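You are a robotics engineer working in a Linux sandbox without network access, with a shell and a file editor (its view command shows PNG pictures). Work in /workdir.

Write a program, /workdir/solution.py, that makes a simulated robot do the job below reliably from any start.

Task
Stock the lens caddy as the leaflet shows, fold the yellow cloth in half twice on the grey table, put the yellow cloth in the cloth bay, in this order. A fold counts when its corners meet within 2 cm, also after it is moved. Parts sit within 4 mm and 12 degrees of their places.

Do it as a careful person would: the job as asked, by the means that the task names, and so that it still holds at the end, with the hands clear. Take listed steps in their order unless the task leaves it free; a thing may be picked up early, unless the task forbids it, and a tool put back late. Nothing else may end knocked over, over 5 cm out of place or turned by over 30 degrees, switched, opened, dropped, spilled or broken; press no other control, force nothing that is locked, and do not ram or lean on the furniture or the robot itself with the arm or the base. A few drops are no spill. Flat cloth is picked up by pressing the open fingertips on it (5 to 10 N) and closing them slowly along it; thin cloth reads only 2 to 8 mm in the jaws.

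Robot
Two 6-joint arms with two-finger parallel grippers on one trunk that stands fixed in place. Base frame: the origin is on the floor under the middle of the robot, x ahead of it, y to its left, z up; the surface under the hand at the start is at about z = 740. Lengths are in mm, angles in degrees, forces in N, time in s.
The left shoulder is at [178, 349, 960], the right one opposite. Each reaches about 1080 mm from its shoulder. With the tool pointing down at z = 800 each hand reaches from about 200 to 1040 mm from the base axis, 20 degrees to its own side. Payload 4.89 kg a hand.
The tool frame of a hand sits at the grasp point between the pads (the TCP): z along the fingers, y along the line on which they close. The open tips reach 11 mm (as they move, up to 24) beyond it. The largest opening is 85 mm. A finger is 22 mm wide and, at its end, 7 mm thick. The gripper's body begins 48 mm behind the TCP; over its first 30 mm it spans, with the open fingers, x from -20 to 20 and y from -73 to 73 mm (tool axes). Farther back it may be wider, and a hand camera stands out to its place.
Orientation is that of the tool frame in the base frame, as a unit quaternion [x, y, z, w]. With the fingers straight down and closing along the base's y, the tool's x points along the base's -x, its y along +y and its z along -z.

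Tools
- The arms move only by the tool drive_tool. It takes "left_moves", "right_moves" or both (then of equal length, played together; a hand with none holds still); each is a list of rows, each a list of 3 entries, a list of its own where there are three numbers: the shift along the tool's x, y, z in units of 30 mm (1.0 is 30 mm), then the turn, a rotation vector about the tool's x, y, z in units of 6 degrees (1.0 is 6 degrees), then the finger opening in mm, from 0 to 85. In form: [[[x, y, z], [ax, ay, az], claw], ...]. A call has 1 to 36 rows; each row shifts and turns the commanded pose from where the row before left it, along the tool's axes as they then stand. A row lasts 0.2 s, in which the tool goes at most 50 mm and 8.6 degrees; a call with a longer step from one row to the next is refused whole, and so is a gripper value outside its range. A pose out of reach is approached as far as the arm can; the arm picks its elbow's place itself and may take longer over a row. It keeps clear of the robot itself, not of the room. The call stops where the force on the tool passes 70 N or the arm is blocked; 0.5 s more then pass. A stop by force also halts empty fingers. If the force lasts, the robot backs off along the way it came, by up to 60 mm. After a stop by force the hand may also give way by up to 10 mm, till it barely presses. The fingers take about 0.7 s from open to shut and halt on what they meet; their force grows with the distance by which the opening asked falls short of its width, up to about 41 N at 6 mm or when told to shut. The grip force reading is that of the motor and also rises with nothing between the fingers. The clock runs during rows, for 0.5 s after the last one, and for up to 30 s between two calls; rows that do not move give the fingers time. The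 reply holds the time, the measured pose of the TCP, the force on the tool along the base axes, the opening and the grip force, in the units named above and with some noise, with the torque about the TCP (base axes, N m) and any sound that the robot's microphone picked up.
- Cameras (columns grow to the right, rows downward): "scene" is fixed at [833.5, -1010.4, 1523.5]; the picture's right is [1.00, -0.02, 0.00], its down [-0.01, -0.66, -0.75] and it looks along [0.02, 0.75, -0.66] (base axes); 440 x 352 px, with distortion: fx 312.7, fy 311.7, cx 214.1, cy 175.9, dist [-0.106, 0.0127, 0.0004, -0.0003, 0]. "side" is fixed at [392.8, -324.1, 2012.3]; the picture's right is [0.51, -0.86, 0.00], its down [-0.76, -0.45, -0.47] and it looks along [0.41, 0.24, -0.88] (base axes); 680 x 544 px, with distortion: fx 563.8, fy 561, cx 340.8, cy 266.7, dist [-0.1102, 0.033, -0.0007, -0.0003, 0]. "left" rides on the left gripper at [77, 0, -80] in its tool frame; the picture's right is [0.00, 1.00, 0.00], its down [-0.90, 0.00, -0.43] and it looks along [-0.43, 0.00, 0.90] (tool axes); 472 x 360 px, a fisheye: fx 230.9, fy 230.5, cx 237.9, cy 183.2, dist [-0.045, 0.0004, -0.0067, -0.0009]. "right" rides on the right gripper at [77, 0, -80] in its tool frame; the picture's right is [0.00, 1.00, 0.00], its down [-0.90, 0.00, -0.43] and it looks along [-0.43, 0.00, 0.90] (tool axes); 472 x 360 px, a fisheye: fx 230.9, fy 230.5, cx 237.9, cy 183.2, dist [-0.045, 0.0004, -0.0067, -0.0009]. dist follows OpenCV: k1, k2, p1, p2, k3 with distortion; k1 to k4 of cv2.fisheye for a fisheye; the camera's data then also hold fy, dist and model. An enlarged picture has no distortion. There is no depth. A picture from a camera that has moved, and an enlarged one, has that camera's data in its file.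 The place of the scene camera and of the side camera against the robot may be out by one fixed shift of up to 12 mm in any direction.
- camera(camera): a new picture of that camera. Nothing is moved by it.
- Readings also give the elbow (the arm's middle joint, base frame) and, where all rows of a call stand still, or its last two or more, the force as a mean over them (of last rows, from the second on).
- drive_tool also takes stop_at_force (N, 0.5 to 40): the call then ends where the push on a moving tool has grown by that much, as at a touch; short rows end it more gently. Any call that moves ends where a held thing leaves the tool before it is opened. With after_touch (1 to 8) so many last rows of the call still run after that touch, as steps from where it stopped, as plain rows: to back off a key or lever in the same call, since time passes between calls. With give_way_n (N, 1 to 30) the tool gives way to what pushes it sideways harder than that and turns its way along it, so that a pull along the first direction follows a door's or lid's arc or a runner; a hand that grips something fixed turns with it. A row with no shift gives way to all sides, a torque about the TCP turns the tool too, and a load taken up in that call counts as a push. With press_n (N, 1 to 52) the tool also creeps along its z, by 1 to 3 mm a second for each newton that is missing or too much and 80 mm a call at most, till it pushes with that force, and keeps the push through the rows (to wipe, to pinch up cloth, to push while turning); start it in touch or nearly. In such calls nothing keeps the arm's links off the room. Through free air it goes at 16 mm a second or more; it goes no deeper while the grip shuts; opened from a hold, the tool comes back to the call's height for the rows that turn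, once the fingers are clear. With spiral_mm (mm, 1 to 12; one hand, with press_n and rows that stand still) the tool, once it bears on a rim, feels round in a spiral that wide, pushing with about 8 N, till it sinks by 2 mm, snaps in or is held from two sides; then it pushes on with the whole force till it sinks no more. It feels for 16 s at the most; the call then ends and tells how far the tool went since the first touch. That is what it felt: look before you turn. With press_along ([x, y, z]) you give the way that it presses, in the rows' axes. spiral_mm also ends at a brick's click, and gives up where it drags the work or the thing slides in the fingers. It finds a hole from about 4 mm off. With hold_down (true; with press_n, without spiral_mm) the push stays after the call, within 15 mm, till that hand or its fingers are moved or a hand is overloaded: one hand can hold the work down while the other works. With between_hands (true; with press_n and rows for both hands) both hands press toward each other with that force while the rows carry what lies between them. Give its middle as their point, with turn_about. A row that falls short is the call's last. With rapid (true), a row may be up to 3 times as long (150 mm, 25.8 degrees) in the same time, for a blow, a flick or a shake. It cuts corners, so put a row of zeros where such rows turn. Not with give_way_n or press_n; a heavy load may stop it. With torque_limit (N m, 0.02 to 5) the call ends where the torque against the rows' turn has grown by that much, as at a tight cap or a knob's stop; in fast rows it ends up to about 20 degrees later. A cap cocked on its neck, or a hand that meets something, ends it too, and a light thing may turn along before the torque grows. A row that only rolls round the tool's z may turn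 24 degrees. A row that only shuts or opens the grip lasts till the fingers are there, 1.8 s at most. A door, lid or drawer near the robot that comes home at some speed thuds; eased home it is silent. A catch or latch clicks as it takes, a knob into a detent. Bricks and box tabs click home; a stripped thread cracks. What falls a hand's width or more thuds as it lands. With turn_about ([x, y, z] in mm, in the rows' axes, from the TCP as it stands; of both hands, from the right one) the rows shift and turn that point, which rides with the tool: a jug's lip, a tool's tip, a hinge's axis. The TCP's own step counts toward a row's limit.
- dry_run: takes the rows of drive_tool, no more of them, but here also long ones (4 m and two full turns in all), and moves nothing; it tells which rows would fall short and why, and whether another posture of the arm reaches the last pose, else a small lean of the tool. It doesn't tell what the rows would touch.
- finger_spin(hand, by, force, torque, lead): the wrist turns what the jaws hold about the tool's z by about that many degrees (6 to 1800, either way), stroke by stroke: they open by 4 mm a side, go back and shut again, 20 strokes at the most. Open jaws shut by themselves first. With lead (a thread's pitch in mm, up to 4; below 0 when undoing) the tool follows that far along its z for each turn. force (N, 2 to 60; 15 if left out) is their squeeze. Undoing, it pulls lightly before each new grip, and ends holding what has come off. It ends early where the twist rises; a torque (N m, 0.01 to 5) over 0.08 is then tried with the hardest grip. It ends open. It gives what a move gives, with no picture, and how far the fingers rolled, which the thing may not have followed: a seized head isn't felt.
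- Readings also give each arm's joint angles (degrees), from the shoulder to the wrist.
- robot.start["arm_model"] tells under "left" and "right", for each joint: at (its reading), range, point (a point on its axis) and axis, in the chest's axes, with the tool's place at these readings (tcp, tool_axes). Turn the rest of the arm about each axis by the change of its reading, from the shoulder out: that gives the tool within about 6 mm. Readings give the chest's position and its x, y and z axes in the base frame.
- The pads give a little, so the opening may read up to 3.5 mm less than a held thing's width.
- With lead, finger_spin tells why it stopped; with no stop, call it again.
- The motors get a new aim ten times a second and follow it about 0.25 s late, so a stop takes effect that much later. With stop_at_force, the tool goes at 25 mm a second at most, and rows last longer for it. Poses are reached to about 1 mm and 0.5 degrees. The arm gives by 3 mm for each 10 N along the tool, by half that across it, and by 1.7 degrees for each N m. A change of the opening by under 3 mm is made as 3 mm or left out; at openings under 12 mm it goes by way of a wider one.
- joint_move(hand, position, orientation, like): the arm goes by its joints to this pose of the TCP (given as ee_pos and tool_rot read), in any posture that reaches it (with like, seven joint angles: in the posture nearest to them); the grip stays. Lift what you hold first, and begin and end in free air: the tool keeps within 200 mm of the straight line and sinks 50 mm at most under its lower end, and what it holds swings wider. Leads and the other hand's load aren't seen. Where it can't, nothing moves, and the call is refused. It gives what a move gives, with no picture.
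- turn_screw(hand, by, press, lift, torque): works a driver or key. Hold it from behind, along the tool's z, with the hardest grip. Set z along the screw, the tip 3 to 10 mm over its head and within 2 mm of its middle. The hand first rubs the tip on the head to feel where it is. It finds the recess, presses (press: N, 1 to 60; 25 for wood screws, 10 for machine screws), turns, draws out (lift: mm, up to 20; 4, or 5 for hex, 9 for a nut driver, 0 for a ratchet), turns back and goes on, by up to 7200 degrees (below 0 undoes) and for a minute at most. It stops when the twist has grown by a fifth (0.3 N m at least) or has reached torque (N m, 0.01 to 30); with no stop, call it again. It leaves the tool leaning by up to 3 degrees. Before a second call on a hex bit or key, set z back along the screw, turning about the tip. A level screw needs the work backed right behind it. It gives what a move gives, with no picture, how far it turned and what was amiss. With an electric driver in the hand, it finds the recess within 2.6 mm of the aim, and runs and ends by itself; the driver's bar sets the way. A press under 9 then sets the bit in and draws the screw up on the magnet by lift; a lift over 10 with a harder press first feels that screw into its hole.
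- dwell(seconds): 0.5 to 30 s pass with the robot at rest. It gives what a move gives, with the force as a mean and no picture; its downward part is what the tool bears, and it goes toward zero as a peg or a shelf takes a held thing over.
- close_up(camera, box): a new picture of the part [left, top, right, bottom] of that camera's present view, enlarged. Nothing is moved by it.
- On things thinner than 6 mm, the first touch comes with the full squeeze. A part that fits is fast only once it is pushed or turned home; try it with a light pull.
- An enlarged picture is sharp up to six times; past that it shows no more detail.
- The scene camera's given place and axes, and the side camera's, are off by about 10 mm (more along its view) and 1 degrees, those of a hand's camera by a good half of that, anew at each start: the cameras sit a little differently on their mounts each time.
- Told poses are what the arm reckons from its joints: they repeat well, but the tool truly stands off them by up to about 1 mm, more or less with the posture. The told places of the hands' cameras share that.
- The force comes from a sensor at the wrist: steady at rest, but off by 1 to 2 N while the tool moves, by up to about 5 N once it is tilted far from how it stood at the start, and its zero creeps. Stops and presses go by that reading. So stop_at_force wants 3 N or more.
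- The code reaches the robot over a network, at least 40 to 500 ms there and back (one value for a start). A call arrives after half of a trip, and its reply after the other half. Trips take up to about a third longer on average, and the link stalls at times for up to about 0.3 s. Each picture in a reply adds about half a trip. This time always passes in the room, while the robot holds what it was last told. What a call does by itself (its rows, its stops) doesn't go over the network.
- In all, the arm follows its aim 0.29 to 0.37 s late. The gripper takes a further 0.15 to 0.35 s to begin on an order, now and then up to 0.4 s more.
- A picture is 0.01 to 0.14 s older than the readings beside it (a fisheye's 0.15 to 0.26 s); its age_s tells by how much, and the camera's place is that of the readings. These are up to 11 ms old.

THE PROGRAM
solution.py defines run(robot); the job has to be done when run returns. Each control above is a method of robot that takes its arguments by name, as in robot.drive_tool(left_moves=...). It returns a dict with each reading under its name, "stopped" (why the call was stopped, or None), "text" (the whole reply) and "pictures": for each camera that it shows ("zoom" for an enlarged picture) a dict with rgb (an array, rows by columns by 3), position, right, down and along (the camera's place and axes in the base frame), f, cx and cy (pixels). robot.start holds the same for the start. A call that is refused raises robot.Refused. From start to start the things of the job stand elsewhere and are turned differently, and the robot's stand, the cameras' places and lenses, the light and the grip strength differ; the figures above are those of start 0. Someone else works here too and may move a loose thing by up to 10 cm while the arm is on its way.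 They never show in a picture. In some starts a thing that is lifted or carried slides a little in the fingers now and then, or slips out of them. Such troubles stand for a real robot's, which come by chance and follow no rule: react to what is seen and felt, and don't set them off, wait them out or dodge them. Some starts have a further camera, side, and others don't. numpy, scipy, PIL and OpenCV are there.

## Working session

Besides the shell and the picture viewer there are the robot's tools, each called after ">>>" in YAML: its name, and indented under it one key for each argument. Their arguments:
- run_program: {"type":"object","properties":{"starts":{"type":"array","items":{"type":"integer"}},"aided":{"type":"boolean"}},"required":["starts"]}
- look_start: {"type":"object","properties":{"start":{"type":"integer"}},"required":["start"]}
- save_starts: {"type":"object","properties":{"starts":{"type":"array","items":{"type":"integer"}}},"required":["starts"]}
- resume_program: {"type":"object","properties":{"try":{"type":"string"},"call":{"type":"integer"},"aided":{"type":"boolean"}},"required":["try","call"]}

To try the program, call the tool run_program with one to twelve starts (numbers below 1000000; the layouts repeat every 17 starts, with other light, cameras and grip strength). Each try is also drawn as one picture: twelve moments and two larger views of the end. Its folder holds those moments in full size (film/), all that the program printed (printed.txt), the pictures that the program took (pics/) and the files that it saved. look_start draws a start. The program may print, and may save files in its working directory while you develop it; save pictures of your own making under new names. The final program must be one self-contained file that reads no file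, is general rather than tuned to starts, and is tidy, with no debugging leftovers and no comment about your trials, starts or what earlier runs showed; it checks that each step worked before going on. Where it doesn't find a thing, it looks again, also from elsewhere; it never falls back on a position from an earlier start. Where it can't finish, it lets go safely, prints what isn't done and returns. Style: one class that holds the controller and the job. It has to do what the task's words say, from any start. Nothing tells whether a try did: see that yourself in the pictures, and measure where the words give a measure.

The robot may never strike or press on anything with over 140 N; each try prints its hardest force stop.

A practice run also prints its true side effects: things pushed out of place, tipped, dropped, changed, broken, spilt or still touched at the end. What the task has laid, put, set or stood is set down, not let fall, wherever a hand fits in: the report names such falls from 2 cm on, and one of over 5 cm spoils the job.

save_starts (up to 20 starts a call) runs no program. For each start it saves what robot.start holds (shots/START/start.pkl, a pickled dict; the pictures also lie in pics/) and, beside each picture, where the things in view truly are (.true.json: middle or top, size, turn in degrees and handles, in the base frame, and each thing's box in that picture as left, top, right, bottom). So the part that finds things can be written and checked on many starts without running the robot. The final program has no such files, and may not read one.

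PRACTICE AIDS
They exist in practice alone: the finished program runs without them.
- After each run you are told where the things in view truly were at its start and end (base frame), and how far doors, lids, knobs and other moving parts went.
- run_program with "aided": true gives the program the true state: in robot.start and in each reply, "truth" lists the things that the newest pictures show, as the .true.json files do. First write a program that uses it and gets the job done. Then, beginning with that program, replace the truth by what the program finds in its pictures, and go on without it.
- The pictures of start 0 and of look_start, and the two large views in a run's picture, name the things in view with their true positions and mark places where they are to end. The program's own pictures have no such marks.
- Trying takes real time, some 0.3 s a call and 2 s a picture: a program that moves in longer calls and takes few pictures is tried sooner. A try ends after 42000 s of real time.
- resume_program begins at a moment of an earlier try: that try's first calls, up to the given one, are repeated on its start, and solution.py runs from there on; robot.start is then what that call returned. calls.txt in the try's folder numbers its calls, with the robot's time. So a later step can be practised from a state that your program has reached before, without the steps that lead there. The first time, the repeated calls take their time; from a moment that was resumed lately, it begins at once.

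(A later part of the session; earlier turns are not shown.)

```bash
cd /workdir && cat src/75_fold.py src/80_job.py
```

```text
    # ------------------------------------------------- folding it and stowing it

    def plan_fold(self, lane, width):
        """The cost of folding a cloth of this width at this y, and the rotation in which each hand clamps it."""
        span = width - 2 * INSET
        cost, poses = self.easiest({hand: self.clamp_options(hand, lane + SIDE[hand] * span / 2, [SIDE[hand]])
                                    for hand in HANDS})
        if poses is None:
            return cost, None
        flats = {hand: self.attitude(pose) for hand, pose in poses.items()}
        farthest = self.stations(FOLD_DRAW, np.array([self.table[0][0], lane, TABLE_Z]))[-1]
        return cost + self.face_stance(flats, *farthest, span)[0] / 2, flats

    def corner_ways(self, hand, heading):
        """The ways out of the cloth's corner on the robot's side and a hand's, if the cloth lies along a heading."""
        return self.turn(heading).apply([[-1, 0, 0], [0, SIDE[hand], 0]])

    def see_corner(self, hand, guess, heading):
        """That corner near a guess, as the hand's camera shows it; or None.

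        Returns where on the table it appears, the cloth's points round it, and the camera's place.
        """
        ways = self.corner_ways(hand, heading)
        grid = np.r_[guess[:2], TABLE_Z + 2] + self.plane((-60, -80), (60, 50), 1.0, 0)[..., :2] @ ways
        picture = self.look(hand, grid[::20, ::20])
        mask = self.cloth_mask(picture, self.project(picture, grid), 300)
        self.keep("free", dict(p=picture, guess=guess, t=self.truth("yellow cloth")))
        if mask is None:
            return None
        reach = grid[mask] @ ways.sum(0)
        corner = grid[mask][reach >= reach.max() - 2].mean(0)
        self.note("free", picture=picture, marks=corner)
        return corner, grid[mask], picture["eye"]

    def tab_corners(self, cloth, side):
        """Where the corners of the side that stands out over the table's edge would be if they didn't droop.

        The cloth's map and the hands' cameras show them from different directions. None if they can't be clamped.
        """
        edge, corners = self.table[0][0], []
        for hand, mapped in zip(HANDS, side):
            view = self.see_corner(hand, mapped, 0)
            if view is None:
                return None
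            rays = np.array([np.r_[mapped, TABLE_Z + 2] - cloth["eye"], view[2] - view[0]])
            x, y, z = view[2] - np.linalg.lstsq(rays.T, view[2] - cloth["eye"], rcond=None)[0][1] * rays[1]
            corners.append([edge - 1 - np.sign(edge - x) * np.hypot(edge - x, z - TABLE_Z - 2), y, TABLE_Z])
            self.note("tab", hand, edge - x, z - TABLE_Z, y, mapped, view[0], "L", edge - corners[-1][0])
        corners = np.array(corners)
        return corners if np.abs([edge - TAB - 2 - corners[:, 0], side[:, 1] - corners[:, 1]]).max() < 11 else None

    def fold(self, cloth, side):
        """Folds the cloth, whose near side stands out over the table's edge, in half.

        It is lifted by that side's corners and its other half is drawn in over the edge, which smooths it.
        Returns the place near which it then lies.
        """
        def lanes(corners):
            return {hand: corner[1] - SIDE[hand] * INSET for hand, corner in zip(HANDS, corners)}

        origin = np.array([self.table[0][0], side[:, 1].mean(), TABLE_Z])
        _, flats = self.plan_fold(origin[1], np.ptp(side[:, 1]))
        self.note("fold", _, side - [origin[0], 0], *[self.pose_of(hand, origin, flat)[3:] for hand, flat in (flats or {}).items()])
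        corners = self.tab_corners(cloth, side) if flats and self.approach(flats, lanes(side)) else None
        if corners is None or not self.clamp(flats, lanes(corners)):
            return cloth["middle"]
        origin[1] = self.station[0][1]
        if not (self.carry(*self.stations(FOLD_HANG, origin), step=20.0, rest=5) and not self.dev_peek("hang")
                and self.carry(*self.stations(FOLD_DRAW, origin), step=18.0, rest=3)
                and self.bring_corners_together(corners - origin + [GAP, 0, 0])):
            return self.give_up()
        self.dev_peek("placed")
        self.open_heading = self.open_heading + self.station[1] if self.folds else 180.0
        self.folds, self.tries = self.folds + 1, 0
        self.unclamp(32)
        return self.station[0] + [50, 0, 0]

    def bring_corners_together(self, held):
        """Lays the held corners, given from the middle between the fingertips, back on those that lie on the table.

        Those shift as the cloth bends over, so they are looked at anew on the way. Tells whether they lay well.
        """
        free = np.array([self.table[0][0] + TRAILING, self.station[0][1], TABLE_Z]) + held * [-1, 1, 0]
        # A cloth that is folded once has its own corners only on its open side.
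        shares = 0.5 + self.folds * np.sign(np.sin(np.radians(self.open_heading))) * np.array([0.5, -0.5])
        for way, step, most in ((FOLD_BACK, 12.0, 13), (FOLD_DOWN, 5.0, 20), (FOLD_DOWN[-1:], 3.0, 20)):
            self.dev_peek("look")
            views = [self.see_corner(hand, guess, self.station[1]) for hand, guess in zip(HANDS, free)]
            if None in views:
                return False
            guesses, free = free, np.array([corner for corner, _, _ in views])
            heading = self.heading(free[0] - free[1]) - self.heading(held[0] - held[1])
            flaws = [self.bluntness(points, corner, self.corner_ways(hand, heading))
                     for hand, share, (corner, points, _) in zip(HANDS, shares, views) if share]
            flaws.append(abs(np.linalg.norm(held[0] - held[1]) - np.linalg.norm(free[0] - free[1])))
            flaws.append((free - guesses)[:, 0].max() - 9)
            self.dev_free(free[:, :2], flaws, (free - guesses)[:, :2])
            meeting = shares @ (free - self.turn(heading).apply(held)) + [2 * self.folds, 0, 3 * self.folds - 2]
            if (max(flaws) > most + 8 * self.slack()
                    or not self.carry(*self.stations(way, meeting, heading), step=step, rest=3)):
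                return False
        return True

    def give_up(self):
        """Lays the clamped cloth down where there is most room; returns the place near which it then lies."""
        # That shifts the layers of a cloth that is folded once, so it will have to be laid out anew.
        self.tries += MOST_TRIES if self.folds == 1 else 1
        self.note("GIVE UP", *[self.width(hand) for hand in self.clamped])
        way, plans = LAY_OUT if len(self.clamped) > 1 and self.holds_cloth() else SET_DOWN, []
        for lane in range(-300, 41, 40):
            stations = self.stations(way, np.array([self.table[0][0], lane, TABLE_Z]))
            room = self.leeway(stations[-1][0] + self.footprint((10, 140), (-150, 140))).min()
            costs = [min(cost, 300) for cost, _ in self.route(self.clamped, stations, self.span)]
            cost = np.mean(costs) + max(costs) / 2 + abs(lane - self.station[0][1]) / 30 + max(0, 20 - room)
            plans.append((cost, stations))
        for station in min(plans, key=lambda plan: plan[0])[1]:
            self.carry(station, step=15.0)
        self.unclamp(0)
        return self.station[0] - [100, 0, 0]

    def misfit(self, cloth):
        """How far the cloth's outline is from that of a neatly folded one. Up to 1 it will do."""
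        seen = np.linalg.norm(self.rectangle(cloth), axis=1)
        gaps = (seen.prod() - cloth["area"] * CLOTH ** 2) / seen.sum()
        self.note("misfit", seen, gaps, cloth["area"], np.percentile(cloth["height"][cloth["depth"] > 4], [5, 50, 95, 99]))
        sides, leeway, most = ([129.5, 258], [6, 12], 8) if self.folds == 1 else ([130, 131], [7.5, 8], 5)
        return max(*(np.abs(seen - sides) / leeway), gaps / most)

    def plan_stow(self, lane):
        """The cost of stowing the cloth from this y, the hand's rotation and y in the clamp, and the stations.

        The cloth is held a little aside of its middle, towards its corners.
        """
        aside = 20 * np.sin(np.radians(self.open_heading))
        origin, plans = np.array([self.table[0][0], lane + aside, TABLE_Z]), []
        for hand in HANDS:
            for cost, pose, _ in islice(self.allowed(hand, self.clamp_options(hand, origin[1], (1, -1)), (0,)), 10):
                flats = {hand: self.attitude(pose)}
                for way in self.caddy[1].apply(AROUND[[0, 1, 3]]):
                    middle = self.in_caddy(BAY_MIDDLE * [1, 1, 0]) + aside * np.cross(UP, way)
                    heading = self.wrap(self.heading(way), -30)
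                    stations = self.stations(STOW_LIFT, origin) + self.stations(OVER_WALL, middle, heading)
                    plans.append((cost + 3 * self.face_stance(flats, *stations[-1], 0)[0], flats, stations))
        best = np.inf, None, None, None
        for cost, flats, stations in sorted(plans, key=lambda plan: plan[0]):
            if cost < best[0] - 5:
                costs = [cost for cost, _ in self.route(flats, stations, 0)]
                best = min(best, (cost + np.mean(costs), flats, origin[1], stations), key=lambda plan: plan[0])
        return best

    def stow(self, cloth, side):
        """Takes the folded cloth by its open side, which stands out over the table's edge, and lays it into the bay.

        Returns the place near which it then lies.
        """
        self.check_room()
        _, flats, lane, stations = self.plan_stow(side[:, 1].mean())
        self.note("stow", _, lane, side - [self.table[0][0], 0], flats and [(h, self.pose_of(h, WORKPLACE, f)[3:]) for h, f in flats.items()], stations and stations[-1])
        if flats is None or np.abs(self.table[0][0] - TAB - 2 - side[:, 0]).max() > 9:
            return cloth["middle"]
        lanes = dict.fromkeys(flats, lane)
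        if not (self.approach(flats, lanes) and self.unshifted(*flats, cloth) and self.clamp(flats, lanes)):
            return cloth["middle"]
        if not (self.carry(*stations[:3], step=15.0, rest=3) and not self.dev_peek("hang")
                and self.carry(*stations[3:5], step=20.0, rest=3)):
            return self.give_up()
        self.dev_peek("wall")
        self.carry(*stations[5:], step=10.0, rest=2)
        self.dev_peek("placed")
        self.unclamp(14)
        return self.in_caddy(BAY_MIDDLE)

    def in_bay(self, cloth):
        """Whether the cloth lies on the bay's floor, within its walls."""
        outline = np.c_[cloth["outline"], np.full(len(cloth["outline"]), TABLE_Z)]
        local = self.caddy[1].inv().apply(outline - self.caddy[0]) - BAY_MIDDLE
        self.note("in bay", local[:, :2].min(0), local[:, :2].max(0))
        return (np.abs(local[:, :2]) < BAY_HALF + 2).all()

    # ----------------------------------------------------------------- the job

    def prepare(self):
        """Finds the table and the things on it, and how both hands' cameras sit."""
        self.find_table()
        self.find_things()
        for _ in range(2):
            self.park(WORKER)
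            if self.calibrate(OTHER[WORKER]):
                break
            self.park(OTHER[WORKER])
            self.find_things()
        self.park(OTHER[WORKER])

    def stock_caddy(self):
        """Puts every part into its hole, in the leaflet's order."""
        for name in PARTS:
            if name not in self.stocked:
                self.stock(name)

    def check_stock(self):
        """Looks, from one side after another, whether every part has stayed in its hole, and puts back what hasn't."""
        self.check_room()
        missing = list(PARTS)
        for turn in (0, 90, -90):
            if missing and self.go_see(self.in_caddy(FOAM_MIDDLE) + 20 * UP, 290, turn, 0):
                picture = self.look(WORKER, self.foam_corners()[:, None] + [0 * UP, 80 * UP])
                missing = [name for name in missing if not self.in_hole(name, picture)]
        self.note("doubtful", missing)
        for name in missing:
            if not self.check_seat(name):
                self.parts.pop(name, None)
        self.stock_caddy()

    def survey_room(self):
        """Brings the map of the table up to date; returns the place near which the cloth lies, or None."""
        pictures = self.overview("right")
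        self.leaflet = self.spot_leaflet(pictures)
        self.map_room()
        points = self.spot_cloth(pictures)
        return np.median(points, 0) if len(points) else None

    def check_room(self):
        """Makes sure that the caddy still stands where it did."""
        self.park(OTHER[WORKER])
        if not self.check_caddy():
            self.find_things()
        self.map_room()

    def slack(self):
        """By what share the demands on the cloth are eased, as the steps that are left run out."""
        return np.interp(len(self.steps), [MOST_STEPS / 2, MOST_STEPS], [0, 0.6])

    def side_to_take(self, cloth):
        """The side by which the cloth can be folded or stowed as it lies now; None if it has to be laid out anew."""
        sides = self.sides(cloth)
        if self.folds:
            if self.stowed or self.misfit(cloth) > 1 + self.slack():
                return None
            short = [side for side in sides if np.linalg.norm(side[0] - side[1]) < 0.75 * CLOTH]
            return min(short, default=None, key=lambda side: (abs(self.heading(self.inward(cloth, side))) / 20
                                                              + (self.folds == 1) * self.curl(cloth, side)))
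        offered = self.steps[-1:] == [self.offer]
        flaws = np.array([self.flaw(cloth, side) for side in sides]) * [0.7 if offered else 1, 1.2, 1.2, 1.2]
        fit = flaws.min() < 1 + self.slack() and cloth["area"] > 0.65
        return sides[0 if flaws[0] < 1 else flaws.argmin()] if fit else None

    def next_step(self, cloth):
        """The step that the cloth is ready for, and the side that it concerns."""
        side, edge = self.side_to_take(cloth), self.table[0][0]
        if side is not None and self.steps[-1:] == [self.offer] and (side[:, 0] < edge).all():
            return self.stow if self.folds == 2 else self.fold, side
        if side is None or self.tries >= MOST_TRIES:
            return (self.shake_out,)
        return self.draw_in if cloth["outline"][:, 0].min() < edge + 2 else self.offer, side

    def fold_and_stow(self):
        """Folds the cloth twice and puts it into the bay, laying it out anew whenever a step has turned out badly."""
        self.find_edge()
        near = self.survey_room()
        while len(self.steps) < MOST_STEPS and not self.dev_late():
            cloth = self.find_cloth(near)
            self.pairs("folds %d" % self.folds)
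            self.stowed = self.ground(cloth["middle"]) > TABLE_Z
            if self.stowed and self.folds == 2 and self.in_bay(cloth) and self.misfit(cloth) < 1.25 + self.slack():
                return
            step, *side = self.next_step(cloth)
            self.steps.append(step)
            self.tries += 1
            self.note("STEP", step.__name__, len(self.steps), cloth["area"])
            self.dev_step(step)
            near = step(cloth, *side)
        raise self.Unfinished("the cloth could not be folded neatly")

    def clear_hands(self):
        """Sets down whatever the hands still hold, and draws them back."""
        if self.held:
            self.set_down()
        if self.pinched:
            self.unpinch(False)
        if self.clamped:
            self.give_up()
        self.assemble({})

    def undone(self):
        """What is missing from the job."""
        missing = [f"the {name} is not in its hole" for name in PARTS if name not in self.stocked]
        missing += ["the cloth is not folded twice"] * (self.folds < 2)
        return missing + ["the cloth is not in its bay"] * (not self.stowed)

    def attempt(self, step):
        """Tells whether a step ran to its end, and says why if it didn't."""
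        try:
            step()
        except (self.Unfinished, self.robot.Refused, ArithmeticError, LookupError, ValueError) as trouble:
            print(f"{step.__name__} stopped: {trouble}")
            import traceback; self.note("UNFINISHED", trouble, traceback.format_exc())  # DEV
            return False
        return True

    def complete(self, step):
        """Tries a step up to three times, letting go safely after each failure; tells whether it ran to its end."""
        for _ in range(3):
            if self.attempt(step):
                return True
            self.attempt(self.clear_hands)
        return False

    def do(self):
        """Does the job as far as it can be done, and tells what is left."""
        for step in (self.prepare, self.stock_caddy, self.check_stock, self.fold_and_stow, self.check_stock):
            if not self.complete(step):
                break
        self.attempt(self.clear_hands)
        print("Not done: " + "; ".join(self.undone()) if self.undone() else "The job is done.")
```

```bash
cd /workdir && cat src/00_head.py src/05_init.py src/20_camera.py
```

```text
"""Stock the lens caddy, fold the yellow cloth twice and lay it in the cloth bay.

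Lengths are in mm and angles in degrees. A hand's pose is the array
[x, y, z, yaw, pitch, roll] in the base frame: at zero angles the fingers point
down, close along y and have the camera behind them; pitch leans the fingers
ahead and roll leans them to the left. A body is a pair (origin, rotation).
"""
from itertools import combinations, islice, product

import cv2
import numpy as np
from scipy import ndimage
from scipy.optimize import least_squares
from scipy.spatial.transform import Rotation

HANDS = ("left", "right")
WORKER = "left"
SIDE = {"left": 1.0, "right": -1.0}
OTHER = {"left": "right", "right": "left"}
HOME = {hand: np.array([430.0, SIDE[hand] * 480, 1080.0, 0, 0, 0]) for hand in HANDS}
UP = np.array([0.0, 0.0, 1.0])
AROUND = np.vstack([np.eye(3), -np.eye(3)])
FINGERS_DOWN = Rotation.from_quat([0, 1, 0, 0])
TABLE_Z = 740.0
TRAVEL_Z = 930.0
# A carried part's foot passes this high over the table: above the tallest part in its hole.
CARRY = 114.0
# Above this height the window's frame stands out over the table's back edge.
WINDOW_Z, WINDOW_FRAME = 1170.0, 40.0

# The hand's camera: its place and a line of sight that passes the fingers (tool frame).
CAMERA_PLACE = np.array([77.0, 0.0, -80.0])
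SIGHT = np.array([-0.17, 0.0, 0.985])
# Yaw, distance, lean and side step of the views that tell how a camera sits on its mount.
CALIBRATION_VIEWS = ((0, 310, 0, 130), (0, 310, 0, -130), (-60, 300, -20, 0), (-125, 220, 0, 0),
                     (0, 215, 0, 0), (0, 330, 25, 0), (70, 300, -15, 0), (125, 220, 0, 0))

# The arm: tool to wrist, the wrist's two offsets, and the span of the two long links.
WRIST_BACK, WRIST_ASIDE, WRIST_AHEAD, ARM_SPAN = 242.0, 134.0, 100.0, 817.0
# The wrist's first joint has to stay ahead of or above this point, as x and z from the shoulder's axis.
TRUNK_CORNER = np.array([205.0, -100.0])

# Balls (x, y, z in the tool frame, and radius) that fill a nearly shut hand and its camera.
HAND_BALLS = np.array([(0, y, z, radius) for z, aside, radius in ((8, 12, 16), (-20, 22, 22), (-55, 42, 26))
                       for y in (-aside, aside)]
                      + [(0, 0, -100, 46), (0, 0, -145, 46), (50, 0, -92, 26), (80, 0, -87, 32)], float)
ARM_GAP = 25.0
LEANS = [lean for lean in product(range(-48, 49, 8), repeat=2) if np.hypot(*lean) < 52]
# Both hands work best near this place.
WORKPLACE = np.array([450.0, 0.0, TABLE_Z])

# The caddy, in its own frame: x across it, y towards the cloth bay, z up from the table.
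CADDY_HALF = np.array([91.0, 158.0])
CADDY_TOP, CADDY_FLOOR, FOAM_TOP = 27.5, 4.0, 22.0
FOAM_MIDDLE = np.array([0.0, -86.0, FOAM_TOP])
BAY_MIDDLE = np.array([0.0, 69.0, CADDY_FLOOR])
BAY_HALF = np.array([87.0, 85.0])

# The parts in the leaflet's order. hole: x, y and radius in the caddy's frame.
# profile: (height, radius, colour from there on) up the outline of the round part.
# hold: height of the fingertips over the part's foot, and the width that they meet.
# mark: the colour that tells the part from afar, if it has one, and the height of its middle.
PARTS = {
    "spare lens": dict(
        hole=(-55.0, -54.0, 27.0), hold=(26.0, 52.0), mark=("dusky", 32.0),
        profile=[(0, 25, "black"), (2, 26, "black"), (40.5, 26, "black"), (42, 24.5, "brown"),
                 (42, 21, "black"), (38, 21, "any")]),
    "air blower": dict(
        hole=(10.0, -54.0, 21.0), hold=(29.5, 39.0), mark=("orange", 32.0),
        profile=[(0, 17.5, "orange"), (6, 19.5, "orange"), (41.5, 19.5, "orange"), (55, 15.5, "orange"),
                 (63.5, 6.2, "black"), (98, 2, "black")]),
    "wipes tin": dict(
        hole=(64.0, -54.0, 16.0), hold=(34.0, 31.0), mark=(None, 28.0),
        profile=[(0, 15, "steel"), (23.5, 15, "white"), (44, 15, "steel"), (44, 15.5, "steel"),
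                 (54, 15.5, "steel"), (56, 14.8, "steel")]),
    "lens fluid bottle": dict(
        hole=(-64.0, -124.0, 17.0), hold=(30.0, 32.0), mark=("green", 34.0),
        profile=[(0, 16, "white"), (20.5, 16, "green"), (47, 16, "white"), (51.5, 16, "white"),
                 (58.5, 7.5, "green"), (72, 7.5, "green"), (80, 3.5, "green")]),
    "swab tube": dict(
        hole=(-15.0, -124.0, 13.0), hold=(50.0, 26.0), mark=("red", 72.0),
        profile=[(0, 12, "white"), (63.5, 12, "red"), (63.5, 13, "red"), (75, 13, "red"), (76, 12, "red")]),
    "lens brush": dict(
        hole=(27.0, -124.0, 10.0), hold=(28.0, 18.0), mark=("yellow", 22.0),
        profile=[(0, 9, "yellow"), (44, 9, "yellow"), (45, 7.5, "steel"), (57, 7.5, "brown"),
                 (68, 9.5, "brown"), (76, 7.5, "brown")]),
    "inspection torch": dict(
        hole=(68.0, -124.0, 12.0), hold=(44.0, 17.0), mark=("purple", 37.0),
        profile=[(0, 11, "purple"), (17.5, 11, "purple"), (26, 8.5, "purple"), (71, 8.5, "purple"),
                 (74, 7, "purple")]),
}
# The parts are sought this far from the table's left edge.
PARTS_REACH = 800.0
# A part that stops less than this above its place is in its hole and has only slid in the fingers.
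SUNK = 9.0
# How far the jaws shut past a part's width to hold it, and open past it to let it go.
SQUEEZE, RELEASE = 5.5, 8.0

# The cloth's side, and the opening with which the fingertips are set on it.
CLOTH, PINCH = 250.0, 32.0
# How high the hands come in over it, and how far it is drawn along the table.
HOVER, DRAG = 80.0, 45.0
# How high the fingertips hold it where it is drawn along and set down.
LOW = 12.0
# How far the cloth is made to stand out over the table's edge, and how far from its corners it is clamped.
TAB, INSET = 18.0, 14.0
# The opening with which the fingertips slide it, and how far below the table's top the lower one comes in to clamp it.
STRADDLE, UNDER = 80.0, 35.0
# How far before and above the edge that fingertip stands as the jaws shut.
GAP = 3.0
# The hands' way in a fold, as distance from the table's edge, height, and swing from their lean in the clamp:
# till the cloth hangs before the table, till its end has been drawn in, and back over the fold.
FOLD_HANG = ((0, 40, 0), (20, 160, -25), (-25, 270, -35))
FOLD_DRAW = ((-30, 125, -35), (60, 115, -35), (200, 115, -30))
# That leaves its end this far from the edge, and farther by as much as the jaws hold of it.
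TRAILING = 25.0
# From there on the distance counts from where the corners meet.
FOLD_BACK = ((110, 115, -25), (55, 85, -12), (22, 50, 0))
FOLD_DOWN = ((10, 28, 0), (4, 10, 0))
# Where a fold is given up: over the edge again to lay the cloth out flat, or, if it has slipped
# from a hand, up and down over the table.
LAY_OUT = ((70, 250, -35), (-25, 270, -35), (-30, 125, -35), (40, 50, -35), (215, 24, -40), (240, 10, -45))
SET_DOWN = ((0, 370, -30), (110, 370, -30), (110, 200, -30), (200, 15, -35))
# The hand's way up with the folded cloth.
STOW_LIFT = ((-3, 35, 0), (50, 150, -25), (60, 235, -35))
# The hand's way over the bay's wall: distance from the bay's middle, height and swing.
OVER_WALL = ((120, 235, -35), (120, 150, -35), (110, 110, -35), (50, 70, -28), (-10, 45, -18),
             (-35, CADDY_FLOOR + 10, -10))
# How often it may be handled: in all, and for one fold before it is laid out anew.
MOST_STEPS, MOST_TRIES = 60, 6

# The leaflet's easel: half its width, its depth, and how far back and up its top edge lies.
EASEL_HALF, EASEL_DEPTH, EASEL_TOP = 210.0, 195.0, np.array([150.0, 0.0, 265.0])

# Hue range, least saturation and least brightness (the table's is 1) of each colour.
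COLOURS = {
    "red": (-15, 12, 0.4, 0.3), "orange": (13, 33, 0.55, 0.35), "yellow": (36, 68, 0.36, 0.2),
    "green": (120, 165, 0.29, 0.25), "blue": (200, 236, 0.4, 0.15), "violet": (242, 268, 0.22, 0.05),
    "purple": (272, 320, 0.3, 0.15),
}


class Job:
    """The controller of both arms and the job that they do."""

    class Unfinished(Exception):
        """A step could not be done."""

    def __init__(self, robot):
        self.robot = robot
        self.now = robot.start
        chest = np.array(self.now["chest position"], float)
        self.shoulder = {hand: chest + self.now["arm_model"][hand]["point"][0] for hand in HANDS}
        self.opening = {hand: 85.0 for hand in HANDS}
        self.mount = {hand: np.zeros(6) for hand in HANDS}
        self.skews = {hand: [] for hand in HANDS}
        self.grey = {hand: np.full(3, 150.0) for hand in HANDS}
        self.lens = {}
        for hand in HANDS:
            pose, picture = self.pose(hand), self.now["pictures"][hand]
            back = self.attitude(pose).inv()
            self.lens[hand] = {**picture, **{key: back.apply(picture[key]) for key in ("right", "down", "along")},
                               "position": CAMERA_PLACE}
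        self.table = None
        self.caddy = None
        self.parts = {}
        self.stocked = set()
        self.held = None
        self.in_hand = None
        self.slant = 0.0
        self.heap = np.zeros((0, 3))
        self.leaflet = None
        self.clutter = np.zeros((0, 4))
        self.free = None
        self.pinched = {}
        self.clamped = {}
        self.facing = 0.0
        self.station = None
        self.span = 0.0
        self.released = []
        self.missed = []
        self.last_area = 0.0
        self.steps = []
        self.folds = 0
        self.open_heading = 0.0
        self.tries = 0
        self.stowed = False
        self.chance = np.random.default_rng(0)

    # ----------------------------------------------------------------- cameras

    @staticmethod
    def project(picture, points):
        """The pixels at which a picture shows these points."""
        seen = (np.asarray(points, float) - picture["eye"]) @ picture["axes"]
        if picture.get("model") == "fisheye":
            aside = np.maximum(np.hypot(seen[..., 0], seen[..., 1]), 1e-9)
            angle = np.minimum(np.arctan2(aside, seen[..., 2]), 1.4)
            scale = angle * np.polyval(np.r_[picture["dist"][::-1], 1.0], angle ** 2) / aside
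        else:
            scale = 1 / np.maximum(seen[..., 2], 1e-3)
        focal = np.array([picture["f"], picture.get("fy", picture["f"])])
        return seen[..., :2] * scale[..., None] * focal + [picture["cx"], picture["cy"]]

    @staticmethod
    def sample(image, pixels, outside=0.0):
        """The image's values at these pixels."""
        flat = np.clip(pixels.reshape(-1, 2), -9, 9999).astype(np.float32)
        grid = np.resize(flat, (len(flat) // 1000 + 1, 1000, 2))
        values = cv2.remap(np.asarray(image, np.float32), grid, None, cv2.INTER_LINEAR,
                           borderValue=(outside,) * 4)
        return values.reshape(-1, *image.shape[2:])[:len(flat)].reshape(*pixels.shape[:-1], *image.shape[2:])

    @staticmethod
    def mounted(picture, mount):
        """The picture with its camera put right by the mount's shift and turn."""
        u, _, v = np.linalg.svd(np.array([picture["right"], picture["down"], picture["along"]]).T)
        axes = u @ v
        return dict(picture, eye=picture["position"] + axes @ mount[:3],
                    axes=axes @ Rotation.from_rotvec(mount[3:], degrees=True).as_matrix())

    def camera_at(self, hand, pose):
        """The hand's camera, without a picture, as it stands at a pose."""
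        rotation = self.attitude(pose)
        told = {key: rotation.apply(self.lens[hand][key]) for key in ("position", "right", "down", "along")}
        told["position"] += pose[:3]
        return self.mounted({**self.lens[hand], **told}, self.mount[hand])

    def look(self, hand, points=None):
        """A new picture from a hand's camera, enlarged to the points if any are given."""
        pose = self.pose(hand)
        box = None
        if points is not None:
            pixels = self.project(self.camera_at(hand, pose), points).reshape(-1, 2)
            low = np.maximum(pixels.min(0) - 3, 0)
            high = np.minimum(pixels.max(0) + 3, self.lens[hand]["rgb"].shape[1::-1])
            if 20 < (high - low).min() and (high - low).max() < 300:
                box = [int(edge) for edge in np.r_[low, high]]
        if box:
            picture = self.robot.close_up(camera=hand, box=box)["pictures"]["zoom"]
        else:
            picture = self.robot.camera(camera=hand)["pictures"][hand]
        return self.develop(hand, picture, pose, self.width(hand))

    def develop(self, hand, picture, pose, opening):
        """Adds to a picture its true camera, what the fingers hide, and colours set by the table's grey."""
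        self.skews[hand].append(picture["position"] - pose[:3] - self.attitude(pose).apply(CAMERA_PLACE))
        position = picture["position"] - np.median(self.skews[hand], 0)
        picture = self.mounted(dict(picture, hand=hand, position=position, opening=opening), self.mount[hand])
        rgb = picture["rgb"].astype(np.float32)
        hidden = np.zeros(rgb.shape[:2], np.uint8)
        if picture.get("model") == "fisheye":
            rows, columns = np.indices(hidden.shape)
            hidden[np.hypot(columns - picture["cx"], rows - picture["cy"]) > 0.99 * picture["f"]] = 1
        margin = 1.5 if self.mount[hand].any() else 6.0
        boxes = self.hand_boxes(opening)[:9]
        boxes[3, 0, 1], boxes[7, 1, 1] = max(boxes[3, 0, 1], 10), min(boxes[7, 1, 1], -10)
        boxes[8, 1, 2] = -55
        for low, high in boxes:
            corners = np.stack(np.meshgrid(*np.linspace(low - margin, high + margin, 4).T), -1).reshape(-1, 3)
            pixels = self.project(picture, pose[:3] + self.attitude(pose).apply(corners))
            cv2.fillConvexPoly(hidden, cv2.convexHull(np.clip(pixels, -3000, 3000).astype(np.int32)), 1)
        picture["open"] = 1.0 - hidden
        shown = rgb[hidden == 0]
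        grey = shown[(np.ptp(shown, axis=1) < 0.2 * shown.max(1)) & (shown @ [1, -1.84, 1] > 0) & (shown.max(1) < 250)]
        if len(grey) > 500:
            grey = grey[grey.sum(1) > 0.6 * np.percentile(grey.sum(1), 90)]
            self.grey[hand] = np.maximum(np.median(grey, 0), 30)
        picture["tone"] = cv2.GaussianBlur(rgb, (0, 0), 0.7) / self.grey[hand].astype(np.float32)
        picture["hsv"] = cv2.cvtColor(picture["tone"], cv2.COLOR_RGB2HSV)
        return picture

    def coloured(self, picture, colour):
        """Which pixels show this colour."""
        hue, saturation, value = np.moveaxis(picture["hsv"], -1, 0)
        if colour in COLOURS:
            first, last, pale, dark = COLOURS[colour]
            sheen = np.clip((value - 0.85) / 0.15, 0, 1) * (colour == "yellow")
            tinted = (hue - first) % 360 < last - first + 14 * sheen
            return tinted & (saturation > pale - 0.2 * sheen) & (value > dark)
        if colour == "black":
            return value < 0.47
        if colour == "dusky":
            return (value < 0.34) | self.coloured(picture, "violet")
        if colour == "brown":
            return (value < 0.85) & (saturation < 0.55)
        if colour in ("white", "steel"):
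            return (saturation < 0.25) & (value > 0.25)
        return value > -1

    @staticmethod
    def plane(low, high, pitch, z):
        """A level grid of points, indexed by x and then by y."""
        x, y = np.meshgrid(np.arange(low[0], high[0], pitch), np.arange(low[1], high[1], pitch), indexing="ij")
        return np.stack([x, y, np.full(x.shape, float(z))], -1)

    def share(self, pictures, images, grid):
        """The mean of an image per picture over the pictures that show each grid point, and their count."""
        total, count = np.zeros(grid.shape[:-1]), np.zeros(grid.shape[:-1])
        for picture, image in zip(pictures, images):
            pixels = self.project(picture, grid)
            shown = self.sample(picture["open"], pixels) > 0.99
            total += shown * self.sample(image, pixels)
            count += shown
        return total / np.maximum(count, 1), count

    def viewpoint(self, hand, point, distance, yaw, lean=0.0):
        """The pose at which the camera sees the point from that far, clear of the fingers, or None.

        With no lean the fingers point straight down. The hand leans out as far as reach and wall demand.
        """
        point = np.asarray(point, float)
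        yaw = self.wrap(yaw, self.bearing(hand, point))
        out = self.outward(hand, point, yaw)
        for more in range(0, 55, 5):
            pose = np.array([0, 0, 0, yaw, lean + more * out[0], more * out[1]], float)
            pose[:3] = point - self.attitude(pose).apply(distance * SIGHT + CAMERA_PLACE)
            if self.fits(hand, pose, 10) and self.corners(pose, 85.0)[:, 2].min() > TABLE_Z + 115:
                return pose
        return None

    # ---------------------------------------------------- fitting known shapes

    def drawn(self, picture, body, points, tangents):
        """Pixels and pixel normals of a body's edge points, and the pixels per mm at each."""
        places = body[0] + body[1].apply(points)
        pixels = self.project(picture, places)
        along = self.unit(self.project(picture, places + 0.5 * body[1].apply(tangents)) - pixels)
        normals = np.stack([along[:, 1], -along[:, 0]], -1)
        across = self.unit(np.cross(body[1].apply(tangents), places - picture["eye"]))
        scale = np.abs(np.sum((self.project(picture, places + across) - pixels) * normals, -1))
        return pixels, normals, np.maximum(scale, 0.1)

    def edge_strength(self, picture, pixels, normals, blur):
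        """How clearly, from 0 to 1, the picture has an edge across each normal."""
        key = ("tensor", round(blur, 1))
        if key not in picture:
            smooth = cv2.GaussianBlur(np.log(picture["tone"] + 0.12), (0, 0), max(0.6, 0.6 * blur))
            dy, dx = np.gradient(smooth, axis=(0, 1))
            tensor = np.stack([(dx * dx).sum(-1), (dx * dy).sum(-1), (dy * dy).sum(-1)], -1)
            picture[key] = cv2.GaussianBlur(tensor, (0, 0), max(0.5, 0.5 * blur)) * (1.5 + blur) ** 2
        xx, xy, yy = np.moveaxis(self.sample(picture[key], pixels), -1, 0)
        across = xx * normals[..., 0] ** 2 + 2 * xy * normals[..., 0] * normals[..., 1] + yy * normals[..., 1] ** 2
        step = np.sqrt(np.maximum(across, 0)) - np.sqrt(np.maximum(xx + yy - across, 0))
        return np.maximum(step, 0) / (np.abs(step) + 0.12)

    def sweep(self, picture, shape, body, shifts, pitch):
        """How well the shape fits the picture at each of these shifts from the body's place."""
        points, tangents, patches = shape(picture, body)
        _, normals, scale = self.drawn(picture, body, points, tangents)
        pixels = self.project(picture, body[0] + shifts[:, None] + body[1].apply(points))
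        shown = self.sample(picture["open"], pixels) > 0.99
        strength = self.edge_strength(picture, pixels, normals, 0.5 * pitch * np.median(scale))
        score = np.where(shown, strength, 0.15).mean(1)
        right = []
        for colour, places in patches.items():
            pixels = self.project(picture, body[0] + shifts[:, None] + body[1].apply(places))
            shown = self.sample(picture["open"], pixels) > 0.99
            right.append(np.where(shown, self.sample(self.coloured(picture, colour), pixels), 0.5).mean(1))
        return score * np.mean(right, 0) ** 2 if right else score

    def search(self, picture, shape, body, span, pitch):
        """The best fit of the shape within span of the body's place, and its score."""
        shifts = self.plane((-span, -span), (span + 0.1, span + 0.1), pitch, 0).reshape(-1, 3)
        scores = self.sweep(picture, shape, body, shifts, pitch)
        return (body[0] + shifts[scores.argmax()], body[1]), scores.max()

    def match(self, picture, shape, body, reach):
        """Pairs the shape's edge points with the nearest clear edges within reach mm of them."""
        points, tangents, _ = shape(picture, body)
        pixels, normals, scale = self.drawn(picture, body, points, tangents)
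        offsets = np.linspace(-1, 1, 41) * (reach * scale[:, None] + 1.5)
        line = pixels[:, None] + offsets[..., None] * normals[:, None]
        aside = normals[:, None, ::-1] * [1, -1]
        strip = sum(self.sample(picture["tone"], line + k * aside) for k in (-1.5, 0, 1.5)) / 3
        slope = np.linalg.norm(ndimage.gaussian_filter1d(strip, 1.5, axis=1, order=1), axis=-1)
        slope /= (strip.mean((1, 2))[:, None] + 0.12) * np.diff(offsets)[:, :1]
        peak = (slope > np.roll(slope, 1, 1)) & (slope >= np.roll(slope, -1, 1))
        peak[:, [0, -1]] = False
        best = (slope * peak * np.exp(-np.linspace(-1.3, 1.3, 41) ** 2)).argmax(1)
        index = np.arange(len(points))
        shown = self.sample(picture["open"], line).min(1) > 0.99
        found = shown & peak[index, best] & (slope[index, best] > 0.03)
        return dict(picture=picture, points=points[found], pixels=line[index, best][found],
                    normals=normals[found] / scale[found, None], shown=shown.sum())

    def solve(self, matches, body, slack, axes=Rotation.identity()):
        """Moves the body, by about slack along and about the axes, onto its matched edges.

        With twelve slacks the camera's mount is fitted too. Returns the body and how
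        much of its visible outline lies on edges.
        """
        slack = np.asarray(slack, float)
        free = slack > 0
        hand = matches[0]["picture"]["hand"]

        def unpack(values):
            change = np.zeros(len(slack))
            change[free] = values * slack[free]
            swing = Rotation.from_rotvec(axes.apply(change[3:6]), degrees=True)
            return (body[0] + axes.apply(change[:3]), swing * body[1]), change[6:]

        def misses(values):
            moved, mount = unpack(values)
            out = []
            for pair in matches:
                picture = self.mounted(pair["picture"], mount) if len(mount) else pair["picture"]
                pixels = self.project(picture, moved[0] + moved[1].apply(pair["points"]).reshape(-1, 3))
                out.append(np.sum((pixels - pair["pixels"]) * pair["normals"], -1))
            return np.concatenate(out + [0.3 * values])

        if sum(len(pair["points"]) for pair in matches) < 12:
            return body, 0.0
        rough = least_squares(misses, np.zeros(free.sum()), loss="soft_l1", f_scale=0.3)
        fine = least_squares(misses, rough.x, loss="cauchy", f_scale=0.3)
        moved, mount = unpack(fine.x)
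        if len(mount):
            self.mount[hand] = mount
        pixel = np.concatenate([np.linalg.norm(pair["normals"], axis=-1) for pair in matches])
        close = np.sum(np.abs(fine.fun[:-free.sum()]) < np.maximum(0.7, pixel))
        return moved, close / sum(pair["shown"] for pair in matches)

    def align(self, picture, shape, body, slack, reaches=(2.5, 1.2), axes=Rotation.identity()):
        """Fits the shape to the picture's edges from close by."""
        quality = 0.0
        for reach in reaches:
            body, quality = self.solve([self.match(picture, shape, body, reach)], body, slack, axes)
        return body, quality
```

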